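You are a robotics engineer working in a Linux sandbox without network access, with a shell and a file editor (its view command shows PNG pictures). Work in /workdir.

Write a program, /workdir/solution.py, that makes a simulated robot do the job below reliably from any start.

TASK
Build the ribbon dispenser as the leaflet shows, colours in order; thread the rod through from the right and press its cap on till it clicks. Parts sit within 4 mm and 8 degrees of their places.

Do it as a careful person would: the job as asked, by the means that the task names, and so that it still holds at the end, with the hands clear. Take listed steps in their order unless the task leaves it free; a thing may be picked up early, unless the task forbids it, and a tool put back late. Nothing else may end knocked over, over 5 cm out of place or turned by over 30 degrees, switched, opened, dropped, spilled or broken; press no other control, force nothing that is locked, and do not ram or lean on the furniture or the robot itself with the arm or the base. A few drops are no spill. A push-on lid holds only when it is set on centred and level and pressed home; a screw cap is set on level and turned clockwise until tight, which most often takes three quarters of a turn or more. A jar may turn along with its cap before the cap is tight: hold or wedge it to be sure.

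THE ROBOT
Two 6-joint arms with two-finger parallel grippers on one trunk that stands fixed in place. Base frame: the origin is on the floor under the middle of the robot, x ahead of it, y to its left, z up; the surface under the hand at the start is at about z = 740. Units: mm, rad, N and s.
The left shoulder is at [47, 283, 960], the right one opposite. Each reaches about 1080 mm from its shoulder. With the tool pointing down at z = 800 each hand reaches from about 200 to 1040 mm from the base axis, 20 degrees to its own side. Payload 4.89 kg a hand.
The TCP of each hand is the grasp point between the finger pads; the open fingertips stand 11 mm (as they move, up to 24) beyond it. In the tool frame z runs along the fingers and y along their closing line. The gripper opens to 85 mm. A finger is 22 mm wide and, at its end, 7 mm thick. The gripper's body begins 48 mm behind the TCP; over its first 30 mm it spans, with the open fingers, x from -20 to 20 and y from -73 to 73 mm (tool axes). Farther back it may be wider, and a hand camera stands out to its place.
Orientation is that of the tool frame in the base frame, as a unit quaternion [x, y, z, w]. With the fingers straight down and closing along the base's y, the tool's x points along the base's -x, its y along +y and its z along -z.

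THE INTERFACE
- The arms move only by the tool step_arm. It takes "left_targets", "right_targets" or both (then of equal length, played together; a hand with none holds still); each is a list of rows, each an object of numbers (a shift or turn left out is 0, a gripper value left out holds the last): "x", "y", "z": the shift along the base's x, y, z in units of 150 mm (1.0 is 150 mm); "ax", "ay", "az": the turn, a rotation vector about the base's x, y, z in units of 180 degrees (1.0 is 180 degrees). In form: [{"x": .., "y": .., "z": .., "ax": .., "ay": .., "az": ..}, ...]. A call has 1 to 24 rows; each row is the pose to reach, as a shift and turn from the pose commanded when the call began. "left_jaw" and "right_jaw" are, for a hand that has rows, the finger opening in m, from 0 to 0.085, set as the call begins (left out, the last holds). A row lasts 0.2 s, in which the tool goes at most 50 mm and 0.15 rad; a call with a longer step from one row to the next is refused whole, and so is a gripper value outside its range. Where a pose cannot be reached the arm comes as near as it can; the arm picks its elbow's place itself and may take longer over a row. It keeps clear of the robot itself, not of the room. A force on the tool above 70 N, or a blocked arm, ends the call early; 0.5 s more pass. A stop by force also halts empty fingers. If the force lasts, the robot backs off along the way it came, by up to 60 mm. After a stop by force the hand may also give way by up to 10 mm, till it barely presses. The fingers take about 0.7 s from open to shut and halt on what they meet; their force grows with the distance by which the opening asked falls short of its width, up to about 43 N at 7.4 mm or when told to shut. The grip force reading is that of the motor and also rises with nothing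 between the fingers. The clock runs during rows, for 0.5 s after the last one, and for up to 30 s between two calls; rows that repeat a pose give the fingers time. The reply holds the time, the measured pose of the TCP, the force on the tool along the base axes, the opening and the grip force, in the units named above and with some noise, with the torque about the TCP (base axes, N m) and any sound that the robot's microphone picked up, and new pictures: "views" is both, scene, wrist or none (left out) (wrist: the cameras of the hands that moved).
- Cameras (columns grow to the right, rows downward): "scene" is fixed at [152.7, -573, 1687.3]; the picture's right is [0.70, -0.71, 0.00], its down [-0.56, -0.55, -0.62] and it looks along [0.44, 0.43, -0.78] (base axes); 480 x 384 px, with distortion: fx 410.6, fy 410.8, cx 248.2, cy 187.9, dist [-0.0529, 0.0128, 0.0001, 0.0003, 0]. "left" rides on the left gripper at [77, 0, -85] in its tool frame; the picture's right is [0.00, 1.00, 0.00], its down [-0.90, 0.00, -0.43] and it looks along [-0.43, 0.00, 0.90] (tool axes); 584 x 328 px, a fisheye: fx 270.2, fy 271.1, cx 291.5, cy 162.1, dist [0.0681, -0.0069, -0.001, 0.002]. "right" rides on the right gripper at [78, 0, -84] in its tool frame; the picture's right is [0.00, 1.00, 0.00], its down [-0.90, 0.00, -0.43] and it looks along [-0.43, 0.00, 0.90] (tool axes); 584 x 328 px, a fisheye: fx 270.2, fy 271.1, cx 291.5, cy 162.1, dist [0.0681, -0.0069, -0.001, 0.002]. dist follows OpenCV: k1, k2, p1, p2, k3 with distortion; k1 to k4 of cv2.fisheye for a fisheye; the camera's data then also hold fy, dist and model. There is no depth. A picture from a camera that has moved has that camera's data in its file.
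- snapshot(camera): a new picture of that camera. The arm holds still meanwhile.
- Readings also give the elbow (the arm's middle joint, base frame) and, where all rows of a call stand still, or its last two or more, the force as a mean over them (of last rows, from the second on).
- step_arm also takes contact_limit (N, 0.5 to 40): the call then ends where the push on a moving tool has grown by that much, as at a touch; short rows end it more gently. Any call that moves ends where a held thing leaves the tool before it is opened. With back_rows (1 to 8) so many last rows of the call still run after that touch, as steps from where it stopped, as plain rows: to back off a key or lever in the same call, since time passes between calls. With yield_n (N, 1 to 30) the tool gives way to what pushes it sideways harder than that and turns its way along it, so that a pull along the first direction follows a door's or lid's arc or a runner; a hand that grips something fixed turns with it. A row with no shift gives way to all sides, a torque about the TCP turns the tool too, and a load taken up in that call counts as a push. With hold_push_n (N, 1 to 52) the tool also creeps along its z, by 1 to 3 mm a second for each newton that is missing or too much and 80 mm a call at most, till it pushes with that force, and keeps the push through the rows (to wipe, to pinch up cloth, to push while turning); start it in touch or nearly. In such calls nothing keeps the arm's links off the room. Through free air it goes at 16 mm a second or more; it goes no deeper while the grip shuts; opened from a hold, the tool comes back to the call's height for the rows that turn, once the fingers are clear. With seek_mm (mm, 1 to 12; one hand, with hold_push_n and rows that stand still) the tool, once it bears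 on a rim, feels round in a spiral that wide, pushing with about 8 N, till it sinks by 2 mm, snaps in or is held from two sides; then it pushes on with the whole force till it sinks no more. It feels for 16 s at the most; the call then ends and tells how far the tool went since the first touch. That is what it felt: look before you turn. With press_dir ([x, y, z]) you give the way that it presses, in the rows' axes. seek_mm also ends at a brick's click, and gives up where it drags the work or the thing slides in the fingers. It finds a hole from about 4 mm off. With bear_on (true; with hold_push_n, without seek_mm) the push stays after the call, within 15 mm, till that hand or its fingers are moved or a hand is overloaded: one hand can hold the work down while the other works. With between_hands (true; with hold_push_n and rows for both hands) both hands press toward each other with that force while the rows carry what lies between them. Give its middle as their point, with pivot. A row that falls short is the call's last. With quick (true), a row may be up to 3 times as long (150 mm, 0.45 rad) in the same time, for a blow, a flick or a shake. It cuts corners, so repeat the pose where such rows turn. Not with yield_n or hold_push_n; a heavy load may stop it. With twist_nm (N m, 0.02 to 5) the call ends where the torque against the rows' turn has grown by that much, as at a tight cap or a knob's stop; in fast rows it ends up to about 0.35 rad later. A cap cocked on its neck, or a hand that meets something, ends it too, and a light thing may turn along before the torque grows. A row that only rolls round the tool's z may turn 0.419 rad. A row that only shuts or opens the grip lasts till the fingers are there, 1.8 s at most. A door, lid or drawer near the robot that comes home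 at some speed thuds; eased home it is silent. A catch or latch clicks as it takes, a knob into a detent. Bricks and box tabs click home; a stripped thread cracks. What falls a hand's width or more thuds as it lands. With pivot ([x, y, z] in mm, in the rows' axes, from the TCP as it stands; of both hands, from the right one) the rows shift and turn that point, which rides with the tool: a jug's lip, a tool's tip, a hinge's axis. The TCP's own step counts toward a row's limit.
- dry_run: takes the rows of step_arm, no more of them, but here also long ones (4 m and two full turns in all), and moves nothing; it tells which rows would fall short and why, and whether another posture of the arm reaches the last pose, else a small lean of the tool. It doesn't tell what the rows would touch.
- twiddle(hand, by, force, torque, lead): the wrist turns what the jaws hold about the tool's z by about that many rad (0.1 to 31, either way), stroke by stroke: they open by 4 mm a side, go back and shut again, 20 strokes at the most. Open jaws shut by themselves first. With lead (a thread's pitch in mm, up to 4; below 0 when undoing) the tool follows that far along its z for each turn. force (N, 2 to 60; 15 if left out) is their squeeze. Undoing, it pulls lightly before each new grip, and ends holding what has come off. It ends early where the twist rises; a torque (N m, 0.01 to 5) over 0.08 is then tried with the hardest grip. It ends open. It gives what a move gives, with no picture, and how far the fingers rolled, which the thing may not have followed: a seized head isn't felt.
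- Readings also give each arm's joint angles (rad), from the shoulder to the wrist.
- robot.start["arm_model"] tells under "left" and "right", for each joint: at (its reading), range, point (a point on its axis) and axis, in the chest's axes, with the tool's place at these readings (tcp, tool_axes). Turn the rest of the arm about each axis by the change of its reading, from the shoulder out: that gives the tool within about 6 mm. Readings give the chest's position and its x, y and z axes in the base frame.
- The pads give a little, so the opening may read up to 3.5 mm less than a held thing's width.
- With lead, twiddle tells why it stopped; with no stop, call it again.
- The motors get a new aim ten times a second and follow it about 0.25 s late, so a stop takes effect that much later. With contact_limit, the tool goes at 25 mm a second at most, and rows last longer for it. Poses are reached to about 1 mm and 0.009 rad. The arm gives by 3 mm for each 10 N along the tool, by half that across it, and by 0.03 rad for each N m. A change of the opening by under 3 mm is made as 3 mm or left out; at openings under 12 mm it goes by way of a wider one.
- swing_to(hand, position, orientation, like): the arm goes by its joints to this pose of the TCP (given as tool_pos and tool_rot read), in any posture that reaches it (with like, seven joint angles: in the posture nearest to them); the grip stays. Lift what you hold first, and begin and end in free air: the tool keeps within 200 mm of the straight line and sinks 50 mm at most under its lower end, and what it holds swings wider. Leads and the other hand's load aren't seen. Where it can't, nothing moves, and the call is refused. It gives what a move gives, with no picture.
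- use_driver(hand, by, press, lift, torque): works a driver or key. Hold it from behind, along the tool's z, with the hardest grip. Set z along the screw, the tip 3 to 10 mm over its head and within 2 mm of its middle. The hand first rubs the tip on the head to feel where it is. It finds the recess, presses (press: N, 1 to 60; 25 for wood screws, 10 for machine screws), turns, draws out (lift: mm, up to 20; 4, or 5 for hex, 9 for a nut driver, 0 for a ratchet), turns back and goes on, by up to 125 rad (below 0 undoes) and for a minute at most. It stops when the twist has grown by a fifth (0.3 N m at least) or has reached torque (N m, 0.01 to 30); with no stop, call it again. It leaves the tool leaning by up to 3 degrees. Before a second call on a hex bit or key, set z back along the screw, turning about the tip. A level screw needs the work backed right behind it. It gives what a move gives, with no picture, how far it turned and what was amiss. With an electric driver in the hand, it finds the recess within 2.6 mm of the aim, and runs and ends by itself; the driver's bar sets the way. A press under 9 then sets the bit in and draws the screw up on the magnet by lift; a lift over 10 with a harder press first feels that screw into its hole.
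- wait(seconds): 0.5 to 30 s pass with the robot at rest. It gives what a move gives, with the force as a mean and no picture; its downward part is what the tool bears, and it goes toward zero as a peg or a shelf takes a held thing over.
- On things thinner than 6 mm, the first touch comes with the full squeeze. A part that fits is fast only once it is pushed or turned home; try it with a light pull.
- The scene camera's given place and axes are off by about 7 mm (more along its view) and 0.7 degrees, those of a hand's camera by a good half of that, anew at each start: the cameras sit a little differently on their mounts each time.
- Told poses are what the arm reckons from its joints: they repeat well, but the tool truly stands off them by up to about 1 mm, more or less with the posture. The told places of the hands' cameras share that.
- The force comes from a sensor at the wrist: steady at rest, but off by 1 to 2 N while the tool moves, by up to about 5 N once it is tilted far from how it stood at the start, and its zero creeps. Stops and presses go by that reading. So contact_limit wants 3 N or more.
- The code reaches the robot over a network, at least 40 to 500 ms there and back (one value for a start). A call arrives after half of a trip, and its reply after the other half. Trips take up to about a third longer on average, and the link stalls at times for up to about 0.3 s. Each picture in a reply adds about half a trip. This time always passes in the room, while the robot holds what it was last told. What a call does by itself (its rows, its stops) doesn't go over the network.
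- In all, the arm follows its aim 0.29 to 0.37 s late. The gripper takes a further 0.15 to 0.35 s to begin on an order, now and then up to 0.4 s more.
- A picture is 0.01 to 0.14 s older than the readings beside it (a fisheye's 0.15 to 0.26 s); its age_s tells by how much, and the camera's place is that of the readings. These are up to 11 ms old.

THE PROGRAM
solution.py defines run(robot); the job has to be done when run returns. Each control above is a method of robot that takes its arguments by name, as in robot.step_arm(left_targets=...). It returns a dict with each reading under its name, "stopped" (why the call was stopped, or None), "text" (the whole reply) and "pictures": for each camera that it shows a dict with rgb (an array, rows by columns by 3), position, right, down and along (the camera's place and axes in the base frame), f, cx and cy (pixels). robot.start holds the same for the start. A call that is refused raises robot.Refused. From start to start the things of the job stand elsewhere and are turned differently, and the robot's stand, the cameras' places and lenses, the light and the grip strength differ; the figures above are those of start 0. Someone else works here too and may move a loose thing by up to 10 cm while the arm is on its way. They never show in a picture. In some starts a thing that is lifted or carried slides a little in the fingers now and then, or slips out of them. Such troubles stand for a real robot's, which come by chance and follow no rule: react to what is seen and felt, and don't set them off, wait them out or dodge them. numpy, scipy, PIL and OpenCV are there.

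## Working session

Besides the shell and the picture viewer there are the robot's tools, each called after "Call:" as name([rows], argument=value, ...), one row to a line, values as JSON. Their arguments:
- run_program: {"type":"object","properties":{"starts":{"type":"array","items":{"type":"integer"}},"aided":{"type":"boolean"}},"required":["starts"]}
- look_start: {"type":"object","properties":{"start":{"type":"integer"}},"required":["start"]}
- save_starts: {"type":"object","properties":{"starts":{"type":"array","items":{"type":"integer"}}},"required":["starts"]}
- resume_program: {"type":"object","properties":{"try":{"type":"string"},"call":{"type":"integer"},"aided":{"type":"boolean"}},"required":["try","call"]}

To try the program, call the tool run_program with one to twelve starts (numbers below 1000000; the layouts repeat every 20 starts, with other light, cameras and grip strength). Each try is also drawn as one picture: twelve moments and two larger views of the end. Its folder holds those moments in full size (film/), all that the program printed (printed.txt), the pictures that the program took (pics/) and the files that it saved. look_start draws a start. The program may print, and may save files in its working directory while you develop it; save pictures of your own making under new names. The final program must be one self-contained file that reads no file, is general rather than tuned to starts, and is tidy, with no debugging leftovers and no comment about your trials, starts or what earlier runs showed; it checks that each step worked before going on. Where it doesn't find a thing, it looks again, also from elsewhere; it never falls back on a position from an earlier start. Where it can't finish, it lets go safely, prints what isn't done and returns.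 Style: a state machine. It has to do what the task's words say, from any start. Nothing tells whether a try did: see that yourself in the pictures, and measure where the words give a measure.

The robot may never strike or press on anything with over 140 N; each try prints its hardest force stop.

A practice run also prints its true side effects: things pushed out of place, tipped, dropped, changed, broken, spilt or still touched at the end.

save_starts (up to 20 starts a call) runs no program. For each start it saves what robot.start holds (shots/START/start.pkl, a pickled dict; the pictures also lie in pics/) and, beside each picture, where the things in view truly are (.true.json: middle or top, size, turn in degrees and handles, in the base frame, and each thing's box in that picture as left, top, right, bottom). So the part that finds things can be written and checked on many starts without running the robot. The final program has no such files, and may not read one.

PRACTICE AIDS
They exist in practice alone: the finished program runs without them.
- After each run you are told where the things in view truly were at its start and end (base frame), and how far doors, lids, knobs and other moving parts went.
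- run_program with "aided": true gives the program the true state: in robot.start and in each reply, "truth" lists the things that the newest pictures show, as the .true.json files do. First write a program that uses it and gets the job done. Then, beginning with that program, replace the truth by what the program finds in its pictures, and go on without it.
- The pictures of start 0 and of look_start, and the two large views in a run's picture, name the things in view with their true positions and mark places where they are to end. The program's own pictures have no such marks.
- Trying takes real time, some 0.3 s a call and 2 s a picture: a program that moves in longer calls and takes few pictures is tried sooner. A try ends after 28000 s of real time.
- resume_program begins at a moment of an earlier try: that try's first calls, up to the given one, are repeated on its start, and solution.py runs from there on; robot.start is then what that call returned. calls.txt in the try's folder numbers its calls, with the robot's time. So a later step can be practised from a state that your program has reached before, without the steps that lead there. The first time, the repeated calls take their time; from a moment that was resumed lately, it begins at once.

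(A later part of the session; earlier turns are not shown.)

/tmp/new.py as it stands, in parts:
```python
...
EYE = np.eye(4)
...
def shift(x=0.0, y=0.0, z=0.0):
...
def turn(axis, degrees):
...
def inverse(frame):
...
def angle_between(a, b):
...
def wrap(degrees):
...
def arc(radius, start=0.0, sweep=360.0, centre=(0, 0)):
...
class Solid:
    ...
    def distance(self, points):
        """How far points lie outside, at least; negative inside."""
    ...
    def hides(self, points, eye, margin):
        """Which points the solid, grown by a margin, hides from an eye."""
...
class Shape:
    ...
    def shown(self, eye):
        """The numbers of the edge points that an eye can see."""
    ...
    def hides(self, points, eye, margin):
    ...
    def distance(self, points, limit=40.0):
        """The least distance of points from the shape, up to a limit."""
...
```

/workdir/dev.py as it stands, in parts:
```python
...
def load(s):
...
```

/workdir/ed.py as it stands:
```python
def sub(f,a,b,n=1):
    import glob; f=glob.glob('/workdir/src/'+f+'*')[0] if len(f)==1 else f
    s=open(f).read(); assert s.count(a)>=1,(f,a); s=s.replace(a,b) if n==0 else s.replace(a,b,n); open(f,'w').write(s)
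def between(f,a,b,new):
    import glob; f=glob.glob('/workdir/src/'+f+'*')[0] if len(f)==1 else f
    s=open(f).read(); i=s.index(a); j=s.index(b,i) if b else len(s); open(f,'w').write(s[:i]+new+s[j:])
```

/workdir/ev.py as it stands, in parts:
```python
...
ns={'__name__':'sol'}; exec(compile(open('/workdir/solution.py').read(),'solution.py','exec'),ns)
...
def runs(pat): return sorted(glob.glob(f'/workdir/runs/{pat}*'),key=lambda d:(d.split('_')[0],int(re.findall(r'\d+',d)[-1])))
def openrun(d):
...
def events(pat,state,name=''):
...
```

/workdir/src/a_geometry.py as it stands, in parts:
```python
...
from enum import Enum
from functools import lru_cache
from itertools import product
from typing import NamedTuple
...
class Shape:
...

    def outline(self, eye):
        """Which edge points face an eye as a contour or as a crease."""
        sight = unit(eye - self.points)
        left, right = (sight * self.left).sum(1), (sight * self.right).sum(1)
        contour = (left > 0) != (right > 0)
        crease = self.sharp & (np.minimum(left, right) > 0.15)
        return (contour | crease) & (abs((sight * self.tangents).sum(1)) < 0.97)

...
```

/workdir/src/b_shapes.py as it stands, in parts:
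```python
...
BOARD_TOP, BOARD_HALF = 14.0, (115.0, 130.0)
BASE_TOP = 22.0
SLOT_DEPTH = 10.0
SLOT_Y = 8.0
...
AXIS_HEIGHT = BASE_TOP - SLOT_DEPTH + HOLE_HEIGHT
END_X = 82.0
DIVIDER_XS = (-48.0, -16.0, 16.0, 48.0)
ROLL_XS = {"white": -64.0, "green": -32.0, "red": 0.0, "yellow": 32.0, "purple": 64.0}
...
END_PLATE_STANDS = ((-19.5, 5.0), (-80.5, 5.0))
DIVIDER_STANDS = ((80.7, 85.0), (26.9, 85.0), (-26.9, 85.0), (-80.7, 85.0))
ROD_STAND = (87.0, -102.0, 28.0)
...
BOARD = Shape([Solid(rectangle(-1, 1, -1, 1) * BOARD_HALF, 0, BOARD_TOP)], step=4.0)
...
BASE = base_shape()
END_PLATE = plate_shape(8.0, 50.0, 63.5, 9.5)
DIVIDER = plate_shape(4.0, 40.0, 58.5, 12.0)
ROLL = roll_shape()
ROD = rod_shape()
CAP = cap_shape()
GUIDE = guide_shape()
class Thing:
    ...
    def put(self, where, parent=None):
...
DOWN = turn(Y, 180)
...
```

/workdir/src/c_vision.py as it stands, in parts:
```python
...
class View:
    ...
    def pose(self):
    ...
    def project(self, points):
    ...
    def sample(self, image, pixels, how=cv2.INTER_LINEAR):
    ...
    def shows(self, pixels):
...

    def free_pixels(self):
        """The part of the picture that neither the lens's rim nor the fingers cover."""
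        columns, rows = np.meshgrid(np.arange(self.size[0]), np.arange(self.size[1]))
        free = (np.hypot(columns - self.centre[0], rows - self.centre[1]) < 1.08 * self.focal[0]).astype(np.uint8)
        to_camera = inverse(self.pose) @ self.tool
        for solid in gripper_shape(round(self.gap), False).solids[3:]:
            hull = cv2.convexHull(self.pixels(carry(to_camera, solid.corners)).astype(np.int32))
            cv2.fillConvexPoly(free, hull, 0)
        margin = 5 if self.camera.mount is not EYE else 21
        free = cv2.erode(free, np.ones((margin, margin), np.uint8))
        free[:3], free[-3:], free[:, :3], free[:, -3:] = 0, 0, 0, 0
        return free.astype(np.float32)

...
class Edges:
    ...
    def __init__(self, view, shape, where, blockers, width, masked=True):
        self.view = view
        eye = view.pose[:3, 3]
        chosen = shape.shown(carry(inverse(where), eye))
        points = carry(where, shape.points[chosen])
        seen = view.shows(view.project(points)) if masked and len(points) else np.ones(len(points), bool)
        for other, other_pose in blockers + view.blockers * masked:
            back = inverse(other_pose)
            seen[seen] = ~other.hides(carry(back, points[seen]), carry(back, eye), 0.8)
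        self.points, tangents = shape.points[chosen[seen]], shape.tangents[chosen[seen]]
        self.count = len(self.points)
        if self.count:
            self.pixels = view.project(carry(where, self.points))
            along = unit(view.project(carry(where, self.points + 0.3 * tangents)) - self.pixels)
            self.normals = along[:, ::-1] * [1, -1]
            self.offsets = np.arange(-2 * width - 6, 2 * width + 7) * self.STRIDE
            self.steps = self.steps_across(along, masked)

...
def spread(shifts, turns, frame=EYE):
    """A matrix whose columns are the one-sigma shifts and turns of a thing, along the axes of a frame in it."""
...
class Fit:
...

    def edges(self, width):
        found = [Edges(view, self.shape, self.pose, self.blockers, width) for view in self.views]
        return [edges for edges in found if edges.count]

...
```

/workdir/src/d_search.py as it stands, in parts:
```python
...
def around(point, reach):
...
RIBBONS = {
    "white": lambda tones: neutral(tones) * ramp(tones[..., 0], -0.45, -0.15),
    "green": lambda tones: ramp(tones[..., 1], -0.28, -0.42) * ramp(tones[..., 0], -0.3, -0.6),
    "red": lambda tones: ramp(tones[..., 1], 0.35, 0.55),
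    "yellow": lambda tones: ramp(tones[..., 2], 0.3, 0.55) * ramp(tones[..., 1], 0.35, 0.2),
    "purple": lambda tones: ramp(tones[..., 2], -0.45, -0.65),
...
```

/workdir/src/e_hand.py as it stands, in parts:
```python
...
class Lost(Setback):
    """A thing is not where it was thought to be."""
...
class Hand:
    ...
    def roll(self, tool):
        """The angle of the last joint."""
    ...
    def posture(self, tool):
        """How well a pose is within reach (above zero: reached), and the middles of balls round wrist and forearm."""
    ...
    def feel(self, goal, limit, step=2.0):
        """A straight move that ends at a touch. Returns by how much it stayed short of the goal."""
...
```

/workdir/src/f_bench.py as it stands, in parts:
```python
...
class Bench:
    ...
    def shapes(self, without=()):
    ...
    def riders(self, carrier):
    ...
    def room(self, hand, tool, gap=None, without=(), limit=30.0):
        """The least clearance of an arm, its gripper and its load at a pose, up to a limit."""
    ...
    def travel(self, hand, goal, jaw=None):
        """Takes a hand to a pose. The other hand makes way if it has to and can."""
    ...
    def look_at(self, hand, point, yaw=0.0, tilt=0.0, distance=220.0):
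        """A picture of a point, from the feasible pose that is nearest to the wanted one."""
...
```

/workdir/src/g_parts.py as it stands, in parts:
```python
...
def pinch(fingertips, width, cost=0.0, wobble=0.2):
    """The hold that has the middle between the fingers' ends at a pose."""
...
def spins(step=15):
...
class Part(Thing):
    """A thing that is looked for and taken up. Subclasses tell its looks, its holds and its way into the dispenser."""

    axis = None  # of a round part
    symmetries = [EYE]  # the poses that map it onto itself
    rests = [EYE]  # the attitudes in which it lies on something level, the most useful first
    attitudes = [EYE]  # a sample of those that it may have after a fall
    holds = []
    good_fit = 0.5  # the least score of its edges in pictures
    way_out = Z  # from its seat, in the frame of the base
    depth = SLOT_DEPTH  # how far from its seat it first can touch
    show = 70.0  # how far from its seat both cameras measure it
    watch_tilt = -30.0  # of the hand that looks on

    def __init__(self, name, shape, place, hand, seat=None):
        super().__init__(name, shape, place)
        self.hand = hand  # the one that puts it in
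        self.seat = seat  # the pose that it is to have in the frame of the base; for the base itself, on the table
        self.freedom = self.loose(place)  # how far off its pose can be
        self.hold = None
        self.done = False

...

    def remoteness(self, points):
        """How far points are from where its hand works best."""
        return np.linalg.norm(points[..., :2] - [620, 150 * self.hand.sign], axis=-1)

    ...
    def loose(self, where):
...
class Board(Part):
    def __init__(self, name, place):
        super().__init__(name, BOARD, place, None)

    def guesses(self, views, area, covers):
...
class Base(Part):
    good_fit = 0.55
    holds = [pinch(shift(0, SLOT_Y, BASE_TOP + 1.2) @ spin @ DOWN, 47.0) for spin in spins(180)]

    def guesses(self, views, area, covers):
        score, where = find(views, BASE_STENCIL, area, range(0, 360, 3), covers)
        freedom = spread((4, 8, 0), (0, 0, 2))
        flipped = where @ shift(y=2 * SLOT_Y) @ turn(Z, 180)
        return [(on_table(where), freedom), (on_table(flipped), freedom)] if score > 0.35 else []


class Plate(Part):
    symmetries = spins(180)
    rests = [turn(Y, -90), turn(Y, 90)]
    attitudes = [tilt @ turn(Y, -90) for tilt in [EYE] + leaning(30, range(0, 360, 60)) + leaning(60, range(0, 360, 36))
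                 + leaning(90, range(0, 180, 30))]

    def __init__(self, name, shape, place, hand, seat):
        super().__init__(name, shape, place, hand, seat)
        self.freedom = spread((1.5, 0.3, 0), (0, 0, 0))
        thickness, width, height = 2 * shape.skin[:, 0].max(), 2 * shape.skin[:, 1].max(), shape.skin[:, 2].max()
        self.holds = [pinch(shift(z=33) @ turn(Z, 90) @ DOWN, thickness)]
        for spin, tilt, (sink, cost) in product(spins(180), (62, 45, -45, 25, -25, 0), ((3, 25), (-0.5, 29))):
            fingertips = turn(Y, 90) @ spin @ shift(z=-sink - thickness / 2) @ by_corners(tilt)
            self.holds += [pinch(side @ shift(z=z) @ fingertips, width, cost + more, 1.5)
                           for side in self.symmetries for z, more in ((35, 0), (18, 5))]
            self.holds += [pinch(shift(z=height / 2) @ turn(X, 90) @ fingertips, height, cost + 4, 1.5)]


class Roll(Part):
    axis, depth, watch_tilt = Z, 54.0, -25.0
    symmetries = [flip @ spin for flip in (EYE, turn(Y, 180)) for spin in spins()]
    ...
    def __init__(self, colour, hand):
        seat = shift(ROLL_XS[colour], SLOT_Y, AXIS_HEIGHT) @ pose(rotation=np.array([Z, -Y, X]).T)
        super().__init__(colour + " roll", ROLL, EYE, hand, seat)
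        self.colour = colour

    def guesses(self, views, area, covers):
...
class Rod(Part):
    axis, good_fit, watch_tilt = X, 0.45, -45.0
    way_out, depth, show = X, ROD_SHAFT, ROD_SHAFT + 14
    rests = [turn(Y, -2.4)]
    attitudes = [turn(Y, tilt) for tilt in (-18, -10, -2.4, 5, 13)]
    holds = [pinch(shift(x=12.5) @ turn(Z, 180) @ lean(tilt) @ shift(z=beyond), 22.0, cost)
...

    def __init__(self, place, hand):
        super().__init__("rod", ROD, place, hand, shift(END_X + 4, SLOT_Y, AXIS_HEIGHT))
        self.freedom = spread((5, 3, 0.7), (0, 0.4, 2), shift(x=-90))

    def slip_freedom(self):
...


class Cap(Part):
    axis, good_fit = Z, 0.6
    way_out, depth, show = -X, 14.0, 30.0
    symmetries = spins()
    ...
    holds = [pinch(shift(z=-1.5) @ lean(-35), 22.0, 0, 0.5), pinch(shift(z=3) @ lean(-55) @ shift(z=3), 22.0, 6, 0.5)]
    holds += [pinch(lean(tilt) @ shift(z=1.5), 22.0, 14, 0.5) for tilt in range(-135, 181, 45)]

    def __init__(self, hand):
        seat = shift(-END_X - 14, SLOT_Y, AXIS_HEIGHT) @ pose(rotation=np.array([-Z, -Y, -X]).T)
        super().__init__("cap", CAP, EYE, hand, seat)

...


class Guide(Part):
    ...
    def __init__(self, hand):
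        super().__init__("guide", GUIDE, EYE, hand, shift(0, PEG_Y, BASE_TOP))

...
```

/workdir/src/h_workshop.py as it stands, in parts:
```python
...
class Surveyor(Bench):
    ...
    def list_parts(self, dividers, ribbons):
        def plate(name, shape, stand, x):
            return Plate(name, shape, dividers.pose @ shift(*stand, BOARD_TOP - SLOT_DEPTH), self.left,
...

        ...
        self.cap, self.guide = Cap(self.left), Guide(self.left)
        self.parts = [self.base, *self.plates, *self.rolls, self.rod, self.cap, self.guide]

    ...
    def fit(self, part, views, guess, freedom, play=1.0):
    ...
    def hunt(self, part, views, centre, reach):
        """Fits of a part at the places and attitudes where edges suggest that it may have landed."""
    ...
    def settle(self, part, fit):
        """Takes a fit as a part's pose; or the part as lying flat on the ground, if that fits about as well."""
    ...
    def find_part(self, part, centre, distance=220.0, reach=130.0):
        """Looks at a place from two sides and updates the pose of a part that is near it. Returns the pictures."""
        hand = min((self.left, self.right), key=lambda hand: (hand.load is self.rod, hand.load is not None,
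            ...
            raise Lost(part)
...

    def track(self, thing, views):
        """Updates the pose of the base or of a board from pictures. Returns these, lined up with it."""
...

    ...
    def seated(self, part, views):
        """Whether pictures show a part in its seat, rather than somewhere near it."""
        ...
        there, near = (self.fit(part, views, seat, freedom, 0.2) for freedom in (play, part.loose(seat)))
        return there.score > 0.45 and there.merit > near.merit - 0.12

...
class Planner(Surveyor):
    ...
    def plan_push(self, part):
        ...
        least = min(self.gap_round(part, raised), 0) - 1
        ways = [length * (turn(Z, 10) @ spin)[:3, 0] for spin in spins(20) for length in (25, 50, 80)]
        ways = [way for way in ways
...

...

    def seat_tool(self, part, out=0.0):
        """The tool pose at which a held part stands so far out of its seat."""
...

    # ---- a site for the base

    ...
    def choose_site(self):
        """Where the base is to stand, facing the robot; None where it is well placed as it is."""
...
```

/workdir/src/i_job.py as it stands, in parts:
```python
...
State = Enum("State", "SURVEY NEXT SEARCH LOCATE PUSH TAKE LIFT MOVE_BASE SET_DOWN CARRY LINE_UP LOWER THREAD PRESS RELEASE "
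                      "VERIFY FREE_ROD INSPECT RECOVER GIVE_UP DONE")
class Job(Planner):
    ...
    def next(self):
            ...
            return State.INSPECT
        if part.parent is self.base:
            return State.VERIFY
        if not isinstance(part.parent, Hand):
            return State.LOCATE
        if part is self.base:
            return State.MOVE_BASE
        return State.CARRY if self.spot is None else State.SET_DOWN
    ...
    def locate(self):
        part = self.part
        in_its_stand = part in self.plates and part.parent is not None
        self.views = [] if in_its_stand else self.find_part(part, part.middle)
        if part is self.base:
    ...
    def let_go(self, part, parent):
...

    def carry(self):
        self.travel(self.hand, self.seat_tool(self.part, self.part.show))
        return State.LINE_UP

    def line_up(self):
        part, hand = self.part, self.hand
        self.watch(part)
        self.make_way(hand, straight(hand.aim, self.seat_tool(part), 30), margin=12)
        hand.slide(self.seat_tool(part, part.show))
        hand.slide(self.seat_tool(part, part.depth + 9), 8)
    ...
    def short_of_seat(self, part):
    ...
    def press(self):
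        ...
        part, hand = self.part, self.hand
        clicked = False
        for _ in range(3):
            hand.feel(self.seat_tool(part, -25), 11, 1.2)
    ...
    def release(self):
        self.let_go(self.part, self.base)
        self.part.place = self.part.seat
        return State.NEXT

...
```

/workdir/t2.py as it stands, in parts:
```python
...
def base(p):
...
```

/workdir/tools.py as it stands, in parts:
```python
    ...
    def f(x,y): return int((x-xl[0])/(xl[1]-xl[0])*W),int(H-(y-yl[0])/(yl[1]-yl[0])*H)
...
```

```bash
cd /workdir && cp -r src src_019 && python - <<'E'
from ed import *
sub('a','from functools import lru_cache','from functools import cached_property, lru_cache')
sub('a','''    def outline(self, eye):''','''    @cached_property
    def core(self):
        """Points that are strewn through its inside."""
        points = np.random.default_rng(0).uniform(self.skin.min(0), self.skin.max(0), (6000, 3))
        return points[np.min([solid.distance(points) for solid in self.solids], 0) < -1.5][:150]

    def outline(self, eye):''')
sub('c','''    def free_pixels(self):''','''    def sees(self, points, blockers):
        """Which points are in the picture and behind none of some shapes."""
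        seen = self.shows(self.project(points)) if len(points) else np.zeros(0, bool)
        for shape, where in blockers + self.blockers:
            back = inverse(where)
            seen[seen] = ~shape.hides(carry(back, points[seen]), carry(back, self.pose[:3, 3]), 0.8)
        return seen

    def tones_at(self, points):
        return self.sample(self.tones, self.project(points)[:, None])[:, 0]

    def free_pixels(self):''')
between('c','''        eye = view.pose[:3, 3]
        chosen = shape.shown''','''        self.count = len(self.points)''','''        chosen = shape.shown(carry(inverse(where), view.pose[:3, 3]))
        if masked:
            chosen = chosen[view.sees(carry(where, shape.points[chosen]), blockers)]
        self.points, tangents = shape.points[chosen], shape.tangents[chosen]
''')
sub('c','''    def edges(self, width):''','''    def share(self, tone):
        """How much of the shape has a tone, as far as the pictures show it."""
        points = carry(self.pose, self.shape.core)
        values = np.concatenate([tone(view.tones_at(points))[view.sees(points, self.blockers)] for view in self.views])
        return values.sum() / max(len(values), 1)

    def edges(self, width):''')
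E
python build.py; cat > t26.py <<'E'
# tone share of true fits in normal LOCATE events and of seated parts in VERIFY events; cap hole contrast
from ev import *
import sys,collections
tone={'end plate':walnut,'guide':walnut,'cap':cherry,'rod':dark,'divider':wood,'base':beech}
R=collections.defaultdict(list)
for pat in sys.argv[1:]:
  for st in ('LOCATE','VERIFY'):
    for run,c,job,views in events(pat,st):
        part=job.part
        if len(views)<2: continue
        log,ck=openrun(runs(run+'')[0]) if False else (None,None)
        t=tone.get(part.name) or RIBBONS[part.colour]
        if st=='VERIFY': f=job.fit(part,views[:2],part.pose,part.loose(part.pose)/5)
        else: f=max((job.fit(part,views,*g) for g in [(part.pose,part.freedom)]),key=lambda f:f.merit)
        m=carry(f.pose,part.shape.middle); ts=[x for v in views for x in v.truth if x['name']==ns['_NAMES'][id(part.shape)]]
        if min([np.linalg.norm(m-x['centre']) for x in ts],default=99)<8: R[st,part.name].append((round(float(f.share(t)),2),round(f.merit,2),run[1:3]+run[9:]))
for k in sorted(R): print(k,len(R[k]),'share',[(a,r) for a,b,r in sorted(R[k])[:4]],'merit',sorted(b for a,b,r in R[k])[:3])
E
(OMP_NUM_THREADS=1 python t26.py 016 > v/c1.txt 2>&1 &  OMP_NUM_THREADS=1 python t26.py 019 > v/c2.txt 2>&1; wait); cat v/c1.txt v/c2.txt | cut -c1-200
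```

```text
2134 lines
('LOCATE', 'base') 23 share [(0.62, '1614'), (0.69, '169'), (0.72, '1614'), (0.73, '169')] merit [0.5, 0.52, 0.58]
('LOCATE', 'cap') 10 share [(0.76, '169'), (0.85, '1614'), (0.94, '162'), (0.98, '1615')] merit [0.65, 0.66, 0.66]
('LOCATE', 'divider') 1 share [(0.88, '166')] merit [0.82]
('LOCATE', 'end plate') 8 share [(1.0, '1612'), (1.0, '1612'), (1.0, '1612'), (1.0, '1612')] merit [0.8, 0.81, 0.81]
('LOCATE', 'green roll') 10 share [(0.28, '160'), (0.28, '1616'), (0.29, '169'), (0.29, '1610')] merit [0.88, 0.89, 0.89]
('LOCATE', 'guide') 10 share [(0.9, '1616'), (0.93, '163'), (0.94, '1614'), (0.94, '162')] merit [0.68, 0.71, 0.72]
('LOCATE', 'purple roll') 10 share [(0.34, '1616'), (0.34, '1618'), (0.34, '160'), (0.35, '1615')] merit [0.84, 0.85, 0.85]
('LOCATE', 'red roll') 11 share [(0.28, '1616'), (0.3, '160'), (0.3, '1618'), (0.3, '163')] merit [0.85, 0.87, 0.88]
('LOCATE', 'rod') 10 share [(0.7, '1614'), (0.71, '1610'), (0.71, '1617'), (0.75, '1618')] merit [0.51, 0.56, 0.56]
('LOCATE', 'white roll') 9 share [(0.78, '160'), (0.86, '163'), (0.89, '162'), (0.89, '1618')] merit [0.53, 0.63, 0.63]
('LOCATE', 'yellow roll') 10 share [(0.28, '169'), (0.28, '1616'), (0.28, '160'), (0.29, '1618')] merit [0.86, 0.86, 0.86]
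('VERIFY', 'divider') 41 share [(0.74, '163'), (0.76, '1614'), (0.79, '1618'), (0.79, '160')] merit [0.58, 0.6, 0.61]
('VERIFY', 'end plate') 22 share [(0.99, '160'), (0.99, '1610'), (0.99, '169'), (0.99, '1617')] merit [0.63, 0.68, 0.7]
('VERIFY', 'green roll') 10 share [(0.8, '1615'), (0.8, '169'), (0.81, '1614'), (0.81, '162')] merit [0.66, 0.66, 0.67]
('VERIFY', 'guide') 10 share [(0.95, '1614'), (0.96, '169'), (0.97, '160'), (0.97, '1615')] merit [0.62, 0.62, 0.63]
('VERIFY', 'purple roll') 10 share [(0.92, '162'), (0.93, '169'), (0.93, '1614'), (0.94, '163')] merit [0.67, 0.7, 0.7]
('VERIFY', 'red roll') 10 share [(0.89, '1614'), (0.89, '1615'), (0.89, '1610'), (0.9, '169')] merit [0.67, 0.67, 0.68]
('VERIFY', 'white roll') 10 share [(0.42, '163'), (0.44, '162'), (0.5, '1614'), (0.51, '160')] merit [0.64, 0.67, 0.68]
('VERIFY', 'yellow roll') 10 share [(0.82, '169'), (0.85, '1614'), (0.92, '1615'), (0.92, '1618')] merit [0.64, 0.65, 0.66]
('LOCATE', 'base') 23 share [(0.59, '191'), (0.63, '191'), (0.74, '197'), (0.75, '197')] merit [0.57, 0.7, 0.71]
('LOCATE', 'cap') 24 share [(0.69, '1911'), (0.85, '1912'), (0.89, '1912'), (0.9, '198')] merit [0.59, 0.61, 0.64]
('LOCATE', 'divider') 2 share [(0.79, '1923'), (0.93, '1923')] merit [0.69, 0.76]
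('LOCATE', 'green roll') 14 share [(0.27, '195'), (0.28, '1911'), (0.29, '191'), (0.29, '198')] merit [0.85, 0.86, 0.86]
('LOCATE', 'guide') 7 share [(0.88, '1912'), (0.95, '1922'), (0.95, '1923'), (0.96, '197')] merit [0.67, 0.72, 0.72]
('LOCATE', 'purple roll') 8 share [(0.32, '1912'), (0.34, '195'), (0.34, '198'), (0.35, '197')] merit [0.81, 0.85, 0.85]
('LOCATE', 'red roll') 12 share [(0.28, '195'), (0.3, '1911'), (0.31, '1923'), (0.31, '198')] merit [0.83, 0.84, 0.84]
('LOCATE', 'rod') 10 share [(0.66, '1911'), (0.69, '1911'), (0.7, '198'), (0.75, '197')] merit [0.55, 0.57, 0.57]
('LOCATE', 'white roll') 16 share [(0.72, '1919'), (0.85, '1923'), (0.9, '1913'), (0.9, '1922')] merit [0.58, 0.63, 0.64]
('LOCATE', 'yellow roll') 9 share [(0.29, '1911'), (0.29, '1912'), (0.3, '198'), (0.3, '1922')] merit [0.87, 0.87, 0.87]
('VERIFY', 'divider') 44 share [(0.21, '1923'), (0.73, '194'), (0.78, '197'), (0.82, '1913')] merit [0.61, 0.62, 0.63]
('VERIFY', 'end plate') 22 share [(0.99, '1922'), (0.99, '197'), (1.0, '1912'), (1.0, '1913')] merit [0.68, 0.71, 0.71]
('VERIFY', 'green roll') 8 share [(0.81, '1913'), (0.82, '195'), (0.83, '198'), (0.83, '1911')] merit [0.64, 0.65, 0.66]
('VERIFY', 'guide') 3 share [(0.91, '1912'), (0.92, '1922'), (0.98, '1923')] merit [0.64, 0.65, 0.69]
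('VERIFY', 'purple roll') 7 share [(0.93, '1911'), (0.94, '197'), (0.94, '1923'), (0.94, '195')] merit [0.69, 0.7, 0.71]
('VERIFY', 'red roll') 7 share [(0.88, '198'), (0.89, '1911'), (0.91, '1912'), (0.91, '197')] merit [0.64, 0.67, 0.68]
('VERIFY', 'white roll') 11 share [(0.47, '194'), (0.47, '1923'), (0.49, '1913'), (0.52, '191')] merit [0.68, 0.7, 0.7]
('VERIFY', 'yellow roll') 7 share [(0.86, '1911'), (0.87, '197'), (0.93, '198'), (0.93, '1923')] merit [0.67, 0.67, 0.68]
```

```bash
cd /workdir && cat > t27.py <<'E'
# dividers in seats: true (VERIFY of that divider) and empty (VERIFY of an earlier part)
from ev import *
import sys
for pat in sys.argv[1:]:
  for run,c,job,views in events(pat,'VERIFY','divider'):
    if int(run.split('t')[-1])%2 and run!='019_start23': continue
    views=job.track(job.base,views[:2]); part=job.part; s=''
    for p in job.plates[2:]:
        if p.done: continue
        w=job.base.pose@p.seat
        f=job.fit(p,views,w,spread((.7,.7,.7),(1.2,1.2,1.2),shift(*p.shape.middle)),0.2)
        pts=carry(f.pose,p.shape.core); T=np.concatenate([v.tones_at(pts)[v.sees(pts,f.blockers)] for v in views])
        s+=' | %s sc %.2f n%d %s'%('TRUE' if p is part else 'empty',f.score,f.count,np.median(T,0) if len(T) else '')
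        if p is not part: break
    print(run,s)
E
(OMP_NUM_THREADS=1 python t27.py 016 > v/c1.txt 2>&1 &  OMP_NUM_THREADS=1 python t27.py 019 > v/c2.txt 2>&1; wait); cat v/c1.txt v/c2.txt | awk 'NR%2==1' | cut -c1-200; grep 23 v/c2.txt | grep start23
```

```text
016_start0  | TRUE sc 0.79 n123 [-0.45  0.02  0.02] | empty sc 0.29 n133 [-0.64  0.13  0.11]
016_start0  | TRUE sc 0.76 n122 [-0.45  0.02  0.02] | empty sc 0.28 n104 [-0.74  0.11  0.07]
016_start2  | TRUE sc 0.72 n124 [-0.42  0.03  0.04] | empty sc 0.34 n126 [-0.42  0.13  0.12]
016_start2  | TRUE sc 0.76 n135 [-0.42  0.05  0.05] | empty sc 0.37 n109 [-0.58  0.09  0.07]
016_start6  | TRUE sc 0.70 n124 [-0.37  0.05  0.05] | empty sc 0.39 n169 [-0.48  0.13  0.11]
016_start10  | TRUE sc 0.76 n122 [-0.25  0.02  0.02] | empty sc 0.36 n169 [-0.49  0.14  0.13]
016_start10  | TRUE sc 0.86 n86 [-0.1  -0.02 -0.03]
016_start14  | TRUE sc 0.67 n122 [-0.4   0.02  0.02] | empty sc 0.39 n169 [-0.4   0.11  0.1 ]
016_start14  | TRUE sc 0.68 n88 [-0.6  -0.01 -0.01]
016_start16  | TRUE sc 0.80 n133 [-0.26  0.02  0.02] | empty sc 0.35 n173 [-0.43  0.12  0.1 ]
016_start16  | TRUE sc 0.84 n91 [-0.15 -0.04 -0.04]
016_start18  | TRUE sc 0.79 n135 [-0.34  0.04  0.03] | empty sc 0.28 n130 [-0.53  0.14  0.11]
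016_start18  | TRUE sc 0.78 n101 [-0.39 -0.   -0.01]
019_start4  | TRUE sc 0.74 n124 [-0.45  0.02  0.02] | empty sc 0.36 n147 [-0.58  0.12  0.08]
019_start4  | TRUE sc 0.80 n96 [-0.48 -0.02 -0.02]
019_start8  | TRUE sc 0.78 n135 [-0.27  0.03  0.04] | empty sc 0.32 n125 [-0.43  0.12  0.09]
019_start8  | TRUE sc 0.82 n101 [-0.14 -0.03 -0.02]
019_start12  | TRUE sc 0.69 n122 [-0.38  0.04  0.05] | empty sc 0.29 n134 [-0.44  0.12  0.09]
019_start12  | TRUE sc 0.74 n89 [-0.51 -0.02  0.  ]
019_start22  | TRUE sc 0.80 n135 [-0.3   0.02  0.01] | empty sc 0.32 n139 [-0.41  0.13  0.1 ]
019_start22  | TRUE sc 0.86 n98 [-0.3  -0.02 -0.02]
019_start23  | TRUE sc 0.79 n123 [-0.43  0.03  0.02] | empty sc 0.39 n173 [-0.57  0.14  0.13]
019_start23  | TRUE sc 0.76 n162 [-0.92  0.09  0.1 ]
019_start23  | TRUE sc 0.81 n124 [-0.39  0.02  0.01] | empty sc 0.38 n130 [-0.59  0.12  0.09]
019_start23  | TRUE sc 0.79 n123 [-0.43  0.03  0.02] | empty sc 0.39 n173 [-0.57  0.14  0.13]
019_start23  | TRUE sc 0.74 n136 [-0.47  0.03  0.01] | empty sc 0.38 n112 [-0.67  0.1   0.07]
019_start23  | TRUE sc 0.76 n162 [-0.92  0.09  0.1 ]
```

```bash
cd /workdir && python - <<'E'
from ed import *
sub('a','from itertools import product','from itertools import chain, product')
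sub('g','''    good_fit = 0.5  # the least score of its edges in pictures
''','''    good_fit = 0.5  # the least score of its edges in pictures
    good_share = 0.45  # the least share of it that has its tone in pictures
    snug = spread((1, 1, 0.7), (1, 1, 1))  # how far off its pose can be in a stand or a seat
''')
sub('g','''    def __init__(self, name, shape, place, hand, seat=None):
        super().__init__(name, shape, place)
        self.hand = hand  # the one that puts it in
''','''    def __init__(self, name, shape, tone, hand, seat=None):
        super().__init__(name, shape, EYE)
        self.tone = tone
        self.hand = hand  # the one that puts it in
''')
sub('g','''        self.freedom = self.loose(place)  # how far off its pose can be
''','''        self.niches = []  # the stand or seat that it may fall into: each a thing, and a pose in that thing's frame
        self.freedom = self.loose(EYE)  # how far off its pose can be
''')
sub('g','''    def remoteness(self, points):''','''    def stand_on(self, board, place):
        self.parent, self.place, self.freedom = board, place, self.snug
        self.niches.append((board, place))
        return self

    def looks_right(self, fit):
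        return fit.score > self.good_fit and fit.share(self.tone) > self.good_share

    def remoteness(self, points):''')
sub('g','''        super().__init__(name, BOARD, place, None)
''','''        super().__init__(name, BOARD, gray, None)
        self.put(place)
''')
sub('g','''    good_fit = 0.55
    holds = [pinch(shift(0, SLOT_Y, BASE_TOP + 1.2) @ spin @ DOWN, 47.0) for spin in spins(180)]
''','''    good_fit, good_share = 0.55, 0.25
    holds = [pinch(shift(0, SLOT_Y, BASE_TOP + 1.2) @ spin @ DOWN, 47.0) for spin in spins(180)]

    def __init__(self, hand):
        super().__init__("base", BASE, beech, hand)
''')
sub('g','''class Plate(Part):
''','''class Plate(Part):
    snug = spread((1.5, 0.3, 0), (0, 0, 0))
''')
sub('g','''    def __init__(self, name, shape, place, hand, seat):
        super().__init__(name, shape, place, hand, seat)
        self.freedom = spread((1.5, 0.3, 0), (0, 0, 0))
''','''    def __init__(self, name, shape, tone, hand, x):
        super().__init__(name, shape, tone, hand, shift(x, SLOT_Y, BASE_TOP - SLOT_DEPTH))
''')
sub('g','''height, cost + 4, 1.5)]
''','''height, cost + 4, 1.5)]

    def looks_right(self, fit):
        return fit.merit > 0.6 and super().looks_right(fit)
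''')
sub('g','''        super().__init__(colour + " roll", ROLL, EYE, hand, seat)
        self.colour = colour
''','''        super().__init__(colour + " roll", ROLL, RIBBONS[colour], hand, seat)
        self.colour, self.good_share = colour, 0.3 if colour == "white" else 0.12
''')
sub('g','''    axis, good_fit, watch_tilt = X, 0.45, -45.0
''','''    axis, watch_tilt = X, -45.0
    good_fit, good_share = 0.45, 0.35
    snug = spread((5, 3, 0.7), (0, 0.4, 2), shift(x=-90))
''')
sub('g','''    def __init__(self, place, hand):
        super().__init__("rod", ROD, place, hand, shift(END_X + 4, SLOT_Y, AXIS_HEIGHT))
        self.freedom = spread((5, 3, 0.7), (0, 0.4, 2), shift(x=-90))
''','''    def __init__(self, hand):
        super().__init__("rod", ROD, dark, hand, shift(END_X + 4, SLOT_Y, AXIS_HEIGHT))
''')
sub('g','''    axis, good_fit = Z, 0.6
''','''    axis, good_fit = Z, 0.57
''')
sub('g','''for tilt in range(-135, 181, 45)]
''','''for tilt in range(-135, 181, 45)]
    holds += [pinch(shift(-3, aside) @ turn(Y, 90) @ turn(Z, 90) @ DOWN, 20.0, 18 + abs(aside), 0.5) for aside in (0, 4, -4)]
''')
sub('g','super().__init__("cap", CAP, EYE, hand, seat)','super().__init__("cap", CAP, cherry, hand, seat)')
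sub('g','super().__init__("guide", GUIDE, EYE, hand,','super().__init__("guide", GUIDE, walnut, hand,')
between('h','''        def plate(name, shape, stand, x):''','''        self.parts = [self.base''','''        self.base, self.cap, self.guide = Base(self.left), Cap(self.left), Guide(self.left)
        plates = [Plate("end plate", END_PLATE, walnut, self.left, x) for x in (END_X, -END_X)]
        plates += [Plate("divider", DIVIDER, wood, self.left, x) for x in DIVIDER_XS]
        self.plates = [plate.stand_on(dividers, shift(*stand, BOARD_TOP - SLOT_DEPTH))
                       for plate, stand in zip(plates, END_PLATE_STANDS + DIVIDER_STANDS)]
        self.rolls = [Roll(colour, self.right) for colour in ROLL_XS]
        self.rod = Rod(self.right).stand_on(ribbons, shift(*ROD_STAND))
        for part in (*self.plates, *self.rolls, self.guide):
            part.niches.append((self.base, part.seat))
''')
between('h','''        """Looks at a place from two sides''','''    def track(''','''        """Looks at a place from three sides and updates the pose of a part that is near it. Returns the pictures."""
        def near(where):
            return np.linalg.norm(carry(where, part.shape.middle) - centre) < reach

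        hand = min((self.left, self.right), key=lambda hand: (hand.load is self.rod, hand.load is not None,
                                                              -hand.sign * centre[1] - 400 * (hand is part.hand)))
        views = [self.look_at(hand, centre, yaw, tilt, distance) for yaw, tilt in ((-45, -8), (0, 22), (45, -8))]
        covers = self.shapes([part, *self.riders(part), *self.boards])
        guesses = part.guesses(views, around(centre, reach), covers)
        guesses += [(part.pose, part.freedom)] * bool(part.parent is None and near(part.pose))
        niches = {self.fit(part, views, owner.pose @ place, part.snug): owner
                  for owner, place in part.niches if near(owner.pose @ place)}
        fits = list(filter(part.looks_right, [*niches, *(self.fit(part, views, *guess) for guess in guesses)]))
        if all(fit.score < part.good_fit + 0.08 for fit in fits):
            fits += filter(part.looks_right, self.hunt(part, views, centre, reach))
        if not fits:
            raise Lost(part)
        best = max(fits, key=lambda fit: fit.merit + 0.05 * (fit in niches))
        if best in niches:
            part.put(best.pose, niches[best])
            part.freedom = part.snug
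        else:
            self.settle(part, best)
        return views

    def tell_cap_ends(self, views):
        """The cap's ends have nearly the same outline. A clear sight of either one tells which is open."""
        cap, axis = self.cap, self.cap.pose[:3, 2]
        yaws = sorted(wrap(np.degrees(np.arctan2(axis[1], axis[0])) + np.array([0, 180])), key=abs)
        for view in chain(views, (self.look_at(cap.hand, cap.middle, yaw, -38, 170) for yaw in yaws)):
            end = np.sign(axis @ (view.pose[:3, 3] - cap.middle))
            rim, middle = (carry(cap.pose @ shift(z=10 * end), np.pad(arc(radius), ((0, 0), (0, 1)))) for radius in (6.5, 1.5))
            if angle_between(end * axis, view.pose[:3, 3] - cap.middle) < 58 and view.sees(rim, self.shapes([cap])).all():
                hollow = np.median(view.tones_at(rim)[:, 0]) - np.median(view.tones_at(middle)[:, 0]) > 0.3
                if hollow == (end > 0):
                    cap.put(cap.pose @ turn(Y, 180))
                return

''')
sub('h','there.score > 0.45 and','there.score > 0.48 and')
sub('h','''ways = [length * (turn(Z, 10) @ spin)[:3, 0] for spin in spins(20) for length in (25, 50, 80)]''','''ways = [length * (self.base.pose @ spin)[:3, 0] for spin in spins(18) for length in (25, 50, 80)]''')
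sub('h','''    # ---- a site for the base''','''    def turning_poses(self, roll):
        """Tool poses that turn a held roll from flat to upright, low over a place to the right of the base."""
        hand, attitude = roll.parent, pose(rotation=roll.seat[:3, :3]) @ inverse(roll.place)
        for height, x in product((45, 60, 80, 100, 120), (150, 180)):
            poses = [self.base.pose @ shift(x, SLOT_Y, height) @ turn(Y, tilt) @ attitude for tilt in (-90, -60, -30, 0)]
            if all(hand.posture(tool)[0] > 5 and self.room(hand, tool, without=[hand.partner], limit=15) >= 15 for tool in poses):
                return poses[0], poses[-1]
        return ()

    # ---- a site for the base''')
sub('i','''        if part is self.base:
            part.seat = self.choose_site()''','''        if part.parent is self.base:
            return State.VERIFY
        if part is self.cap:
            self.tell_cap_ends(self.views)
        if part is self.base:
            part.seat = self.choose_site()''')
sub('i','''    def carry(self):
        self.travel(self.hand, self.seat_tool(self.part, self.part.show))
''','''    def carry(self):
        """Brings a part before its seat. A roll travels flat most of the way, as it would roll off if it fell upright."""
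        part = self.part
        if part in self.rolls and part.pose[2, 2] > 0.7:
            with suppress(NoWay):
                for tool in self.turning_poses(part):
                    self.travel(self.hand, tool)
        self.travel(self.hand, self.seat_tool(part, part.show))
''')
sub('i','''        clicked = False
''','''        if self.right.load and self.short_of_seat(self.rod) > 1.5:
            self.right.feel(self.seat_tool(self.rod), 3.5, 2)
        clicked = False
''')
sub('i','''        part = self.part
        if not self.seated(part, self.track''','''        part = self.part
        part.place = part.seat
        if not self.seated(part, self.track''')
sub('i','''        self.let_go(self.part, self.base)
        self.part.place = self.part.seat
''','''        self.let_go(self.part, self.base)
        self.part.place = self.part.seat
''')
E
python build.py; cat mock.py; python - <<'E'
import sys; sys.path.insert(0,'/workdir')
from ev import *
for h in Cap.holds[-3:]: print(h.tool)
E
```

```text
2195 lines
"""Kinematic dry run of the logic: the survey replays a run's pictures, later fits are stubs. python mock.py LAYOUT [-v]"""
import sys,pickle,glob,io,zlib,time,numpy as np,contextlib,cv2
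from scipy.spatial.transform import Rotation as Rot
def rundir(n):
    for pat in ('014','012','011'):
        d=glob.glob(f'/workdir/runs/{pat}_start{n}')
        if d: return d[0]
def setup(n):
    ns={'__name__':'sol'}; exec(compile(open('/workdir/solution.py').read(),'solution.py','exec'),ns)
    d=rundir(n); log=pickle.load(open(d+'/log.pkl','rb'))
    files={c:sorted(glob.glob(d+f'/pics/*_{c}.png'),key=lambda f:int(f.split('/')[-1].split('_')[0])) for c in ('left','right','scene')}
    pics=[]; T={}
    for k,(_,_,e) in enumerate(log):
        for c,p in e.get('pictures',{}).items():
            p['file']=files[c].pop(0) if files[c] else None
            if k: pics.append((c,p,e))
    for c,p,e in [(0,0,log[0][2])]+pics[:10]:
        for t in e.get('truth') or []: T.setdefault((t['name'],tuple(np.round(np.array(t['centre'])/8))),t)
    R=Rot
    class R:
        offline=True
        class Refused(Exception): pass
        start=log[0][2]; clock=0; pics=0; real=True
        def reply(s,**k):
            r={'heard':'snap','stopped':None,'text':'','pictures':{},'clock':s.clock}
            for h in ('left','right'):
                r[h+'_tool_pos']=s.p[h][:3,3].tolist(); r[h+'_tool_rot']=Rot.from_matrix(s.p[h][:3,:3]).as_quat().tolist()
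                r[h+'_finger_gap']=s.g[h]; r[h+'_contact_force']=[0,0,0]; r[h+'_wrist_torque']=[0,0,0]
            return r
        def wait(s,**k): return s.reply()
        def step_arm(s,**k):
            for h in ('left','right'):
                rows=k.get(h+'_targets')
                if not rows: continue
                assert 1<=len(rows)<=24,len(rows)
                p0=last=s.p[h]
                for r in rows:
                    p=ns['pose'](p0[:3,3]+150*np.array([r[a] for a in 'xyz']),Rot.from_rotvec(np.pi*np.array([r[a] for a in ('ax','ay','az')])).as_matrix()@p0[:3,:3])
                    dd,aa=ns['apart'](last,p); assert dd<=50 and aa<=8.59,(dd,aa); last=p
                s.p[h]=last; s.clock+=0.2*len(rows)+1
                if h+'_jaw' in k:
                    s.g[h]=k[h+'_jaw']*1000; assert 0<=s.g[h]<=85
                    if s.g[h]==0: s.g[h]=job.part.hold.width
                if k.get('views') and s.real:
                    i=next(i for i,x in enumerate(pics) if x[0]==h); c,p,e=pics.pop(i)
                    r=s.reply(); r['pictures']={h:dict(p,rgb=cv2.imread(p['file'])[...,::-1])}; r['truth']=e.get('truth'); return r
            return s.reply()
    robot=R(); rec=ns['_REC'][0]=ns['_Rec'](robot); job=ns['Job'](rec)
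    robot.p={h.side:h.aim for h in (job.left,job.right)}; robot.g={h.side:h.gap for h in (job.left,job.right)}
    with contextlib.redirect_stdout(io.StringIO()): job.survey()
    T=list(T.values())
    for p in job.parts:
        ts=[t for t in T if t['name']==ns['_NAMES'][id(p.shape)]]
        e=min([np.linalg.norm(p.middle-t['centre']) for t in ts]+[999])
        if e>9 or p in job.lost: print('survey:',p.name,'off by %.0f'%e,'LOST'*(p in job.lost))
    robot.real=False
    class V(ns['View']):
        def __init__(s,h): s.tool=h.pose; s.camera=h.camera; s.blockers=[]; robot.pics+=1
    ns['Hand'].look=lambda s:V(s)
    def solved(s,*a,**k): s.score=1; s.count=100; return s
    ns['Fit'].solve=ns['Fit'].refine=ns['Fit'].search=solved
    for c in ('Base','Plate','Roll','Rod','Cap','Guide'): ns[c].guesses=lambda s,*a:[]
    fit=ns['Surveyor'].fit
    def lower(self,part,views,guess,freedom,play=1.0):
        f=fit(self,part,views,guess,freedom,play)
        if freedom.shape[1]==3 and ns['apart'](guess,part.pose)[1]>3: f.score=.6
        return f
    ns['Surveyor'].fit=lower
    true_poses(ns,job,T); job.lost=[]
    return ns,job,ns['State'].NEXT,robot,rec
def true_poses(ns,job,T):
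    def slope(c,tilt):
        b=min(job.boards,key=lambda b:np.linalg.norm(b.middle-c)); l=ns['carry'](ns['inverse'](b.pose),c)
        out=np.array([np.sign(l[0]),0,0]) if abs(l[0])-115>abs(l[1])-130 else np.array([0,np.sign(l[1]),0])
        return ns['turn'](np.cross([0,0,1],b.pose[:3,:3]@out),tilt)
    S,F=ns['shift'],ns['turn']
    for r in job.rolls:
        t=min([t for t in T if 'roll' in t['name']],key=lambda t:np.linalg.norm(r.middle-t['centre'])); r.put(S(*t['centre'])@slope(np.array(t['centre']),t['tilt']))
    for t in T:
        c=np.array(t['centre'])
        if t['name']=='rod cap': job.cap.put(S(*c))
        if t['name']=='dispenser base': job.base.put(ns['flat'](c[0],c[1],740,t['yaw']))
        if t['name']=='ribbon guide':
            R=F([0,0,1],t['yaw'])
            if t['tilt']>45: R=R@F([1,0,0],90)
            else:
                b=job.boards[0]; k=np.sign((b.middle-c)@R[:3,0]); R=R@F([0,1,0],-k*t['tilt'])
            job.guide.put(S(*c)@R@S(z=-13))
if __name__=='__main__':
    ns,job,state,robot,rec=setup(sys.argv[1])
    t=time.process_time(); out=io.StringIO()
    try:
        with contextlib.redirect_stdout(out): job.work(state)
    finally:
        L=out.getvalue().split('\n')
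        print('\n'.join(L if '-v' in sys.argv else [(p+' | '+l.strip()) for p,l in zip(['']+L,L) if ': ' in l or 'built' in l]))
        print(sys.argv[1],'calls',rec.n,'pics',robot.pics,'clock %.0f cpu %.0f'%(robot.clock,time.process_time()-t))
[[-0.   -0.   -1.   20.62]
 [-1.    0.    0.   -0.  ]
 [ 0.    1.   -0.    0.  ]
 [ 0.    0.    0.    1.  ]]
[[-0.   -0.   -1.   20.62]
 [-1.    0.    0.    4.  ]
 [ 0.    1.   -0.    0.  ]
 [ 0.    0.    0.    1.  ]]
[[-0.   -0.   -1.   20.62]
 [-1.    0.    0.   -4.  ]
 [ 0.    1.   -0.    0.  ]
 [ 0.    0.    0.    1.  ]]
```

```bash
cd /workdir && python - <<'E'
from ed import *
sub('/workdir/mock.py',"    for c in ('Base'","""    ns['Fit'].share=lambda s,t:1
    ns['Surveyor'].tell_cap_ends=lambda s,v:None
    tp=ns['Planner'].turning_poses
    def tps(s,r):
        p=tp(s,r); print('turning:',r.name,ns['carry'](ns['inverse'](s.base.pose)@p[0],r.place[:3,3]).round() if p else None); return p
    ns['Planner'].turning_poses=tps
    go=ns['Hand'].go
    def gos(h,poses,jaw=None):
        if h.load in job.rolls and ns['_STATE'][0]=='carry': print('   leg',len(poses),'tilt',[int(ns['angle_between']((p@h.load.place)[:3,2],np.array([0,0,1.]))) for p in poses[::2]],'z',[int((p@h.load.place)[2,3]-740) for p in poses[::2]])
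        return go(h,poses,jaw)
    ns['Hand'].go=gos
    for c in ('Base'""")
sub('/workdir/mock.py',"        if freedom.shape[1]==3","        if isinstance(part,ns['Part']) and freedom is part.snug and part.parent is None: f.score=0\n        if freedom.shape[1]==3")
E
(OMP_NUM_THREADS=1 python mock.py 0 -v > v/c1.txt 2>&1 & OMP_NUM_THREADS=1 python mock.py 13 -v > v/c2.txt 2>&1; wait); grep -E "leg|turning|: |calls|Error" v/c1.txt v/c2.txt -h | cut -c1-200
cat > t28.py <<'E'
from ev import *
for st in ('SEARCH','LOCATE'):
  for run,c,job,views in events('019',st,'cap'):
    cap=job.cap; cap.tone=cherry; cap.niches=[]
    if st=='SEARCH': continue
    f=job.fit(cap,views,cap.pose,cap.freedom); w=f.pose; axis=w[:3,2]; s=''
    for view in views:
        end=np.sign(axis@(view.pose[:3,3]-w[:3,3]))
        rim,middle=(carry(w@shift(z=10*end),np.pad(arc(r),((0,0),(0,1)))) for r in (6.5,1.5))
        s+=' | end %d ang %.0f c %.2f'%(end,angle_between(end*axis,view.pose[:3,3]-w[:3,3]),np.median(view.tones_at(rim)[:,0])-np.median(view.tones_at(middle)[:,0]))
    print(run,c,'up %.2f'%axis[2],s)
E
python t28.py
```

```text
0 calls 25 pics 0 clock 61 cpu 0
    with contextlib.redirect_stdout(out): job.work(state)
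_pickle.PicklingError: Can't pickle <function gray at 0x7f615093ea20>: import of module 'sol' failed
13 calls 25 pics 0 clock 62 cpu 0
    with contextlib.redirect_stdout(out): job.work(state)
_pickle.PicklingError: Can't pickle <function gray at 0x7fc0eb3c6a20>: import of module 'sol' failed
019_start5 331 up 1.00  | end 1 ang 20 c -0.00 | end 1 ang 20 c 0.02
019_start5 352 up -0.10  | end -1 ang 77 c 0.01 | end 1 ang 77 c 0.23
019_start5 367 up -0.11  | end 1 ang 88 c 0.05 | end 1 ang 78 c 0.24
019_start7 424 up 1.00  | end 1 ang 21 c -0.00 | end 1 ang 20 c 0.01
019_start8 287 up 1.00  | end 1 ang 20 c -0.00 | end 1 ang 20 c -0.01
019_start8 308 up -0.10  | end 1 ang 76 c 0.46 | end -1 ang 81 c -0.01
019_start8 323 up -0.11  | end 1 ang 87 c 0.00 | end 1 ang 79 c 0.24
019_start11 324 up 1.00  | end 1 ang 21 c 0.00 | end 1 ang 20 c 0.00
019_start11 345 up -0.00  | end -1 ang 74 c 0.60 | end -1 ang 77 c 0.61
019_start11 351 up 0.00  | end -1 ang 74 c 0.42 | end -1 ang 77 c 0.47
019_start11 357 up -0.00  | end -1 ang 74 c 0.49 | end -1 ang 77 c 0.47
019_start11 363 up 0.00  | end -1 ang 74 c 0.54 | end -1 ang 77 c 0.46
019_start11 369 up -0.00  | end -1 ang 74 c 0.59 | end -1 ang 78 c 0.41
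019_start11 375 up 0.00  | end -1 ang 74 c 0.69 | end -1 ang 78 c 0.46
019_start11 381 up -0.00  | end -1 ang 74 c 0.64 | end -1 ang 77 c 0.57
019_start11 387 up 0.00  | end -1 ang 74 c 0.51 | end -1 ang 77 c 0.51
019_start12 321 up 1.00  | end 1 ang 19 c -0.00 | end 1 ang 19 c -0.01
019_start12 342 up 1.00  | end 1 ang 19 c -0.00 | end 1 ang 19 c -0.01
019_start22 434 up 1.00  | end 1 ang 20 c -0.01 | end 1 ang 19 c -0.01
019_start22 455 up 1.00  | end 1 ang 19 c 0.01 | end 1 ang 19 c -0.00
019_start23 376 up 1.00  | end 1 ang 20 c 0.01 | end 1 ang 20 c 0.01
019_start23 397 up 0.00  | end 1 ang 70 c 0.03 | end 1 ang 90 c 0.04
019_start23 412 up -0.01  | end 1 ang 83 c 0.02 | end 1 ang 72 c 0.02
019_start23 431 up 1.00  | end 1 ang 20 c 0.00 | end 1 ang 20 c 0.00
```

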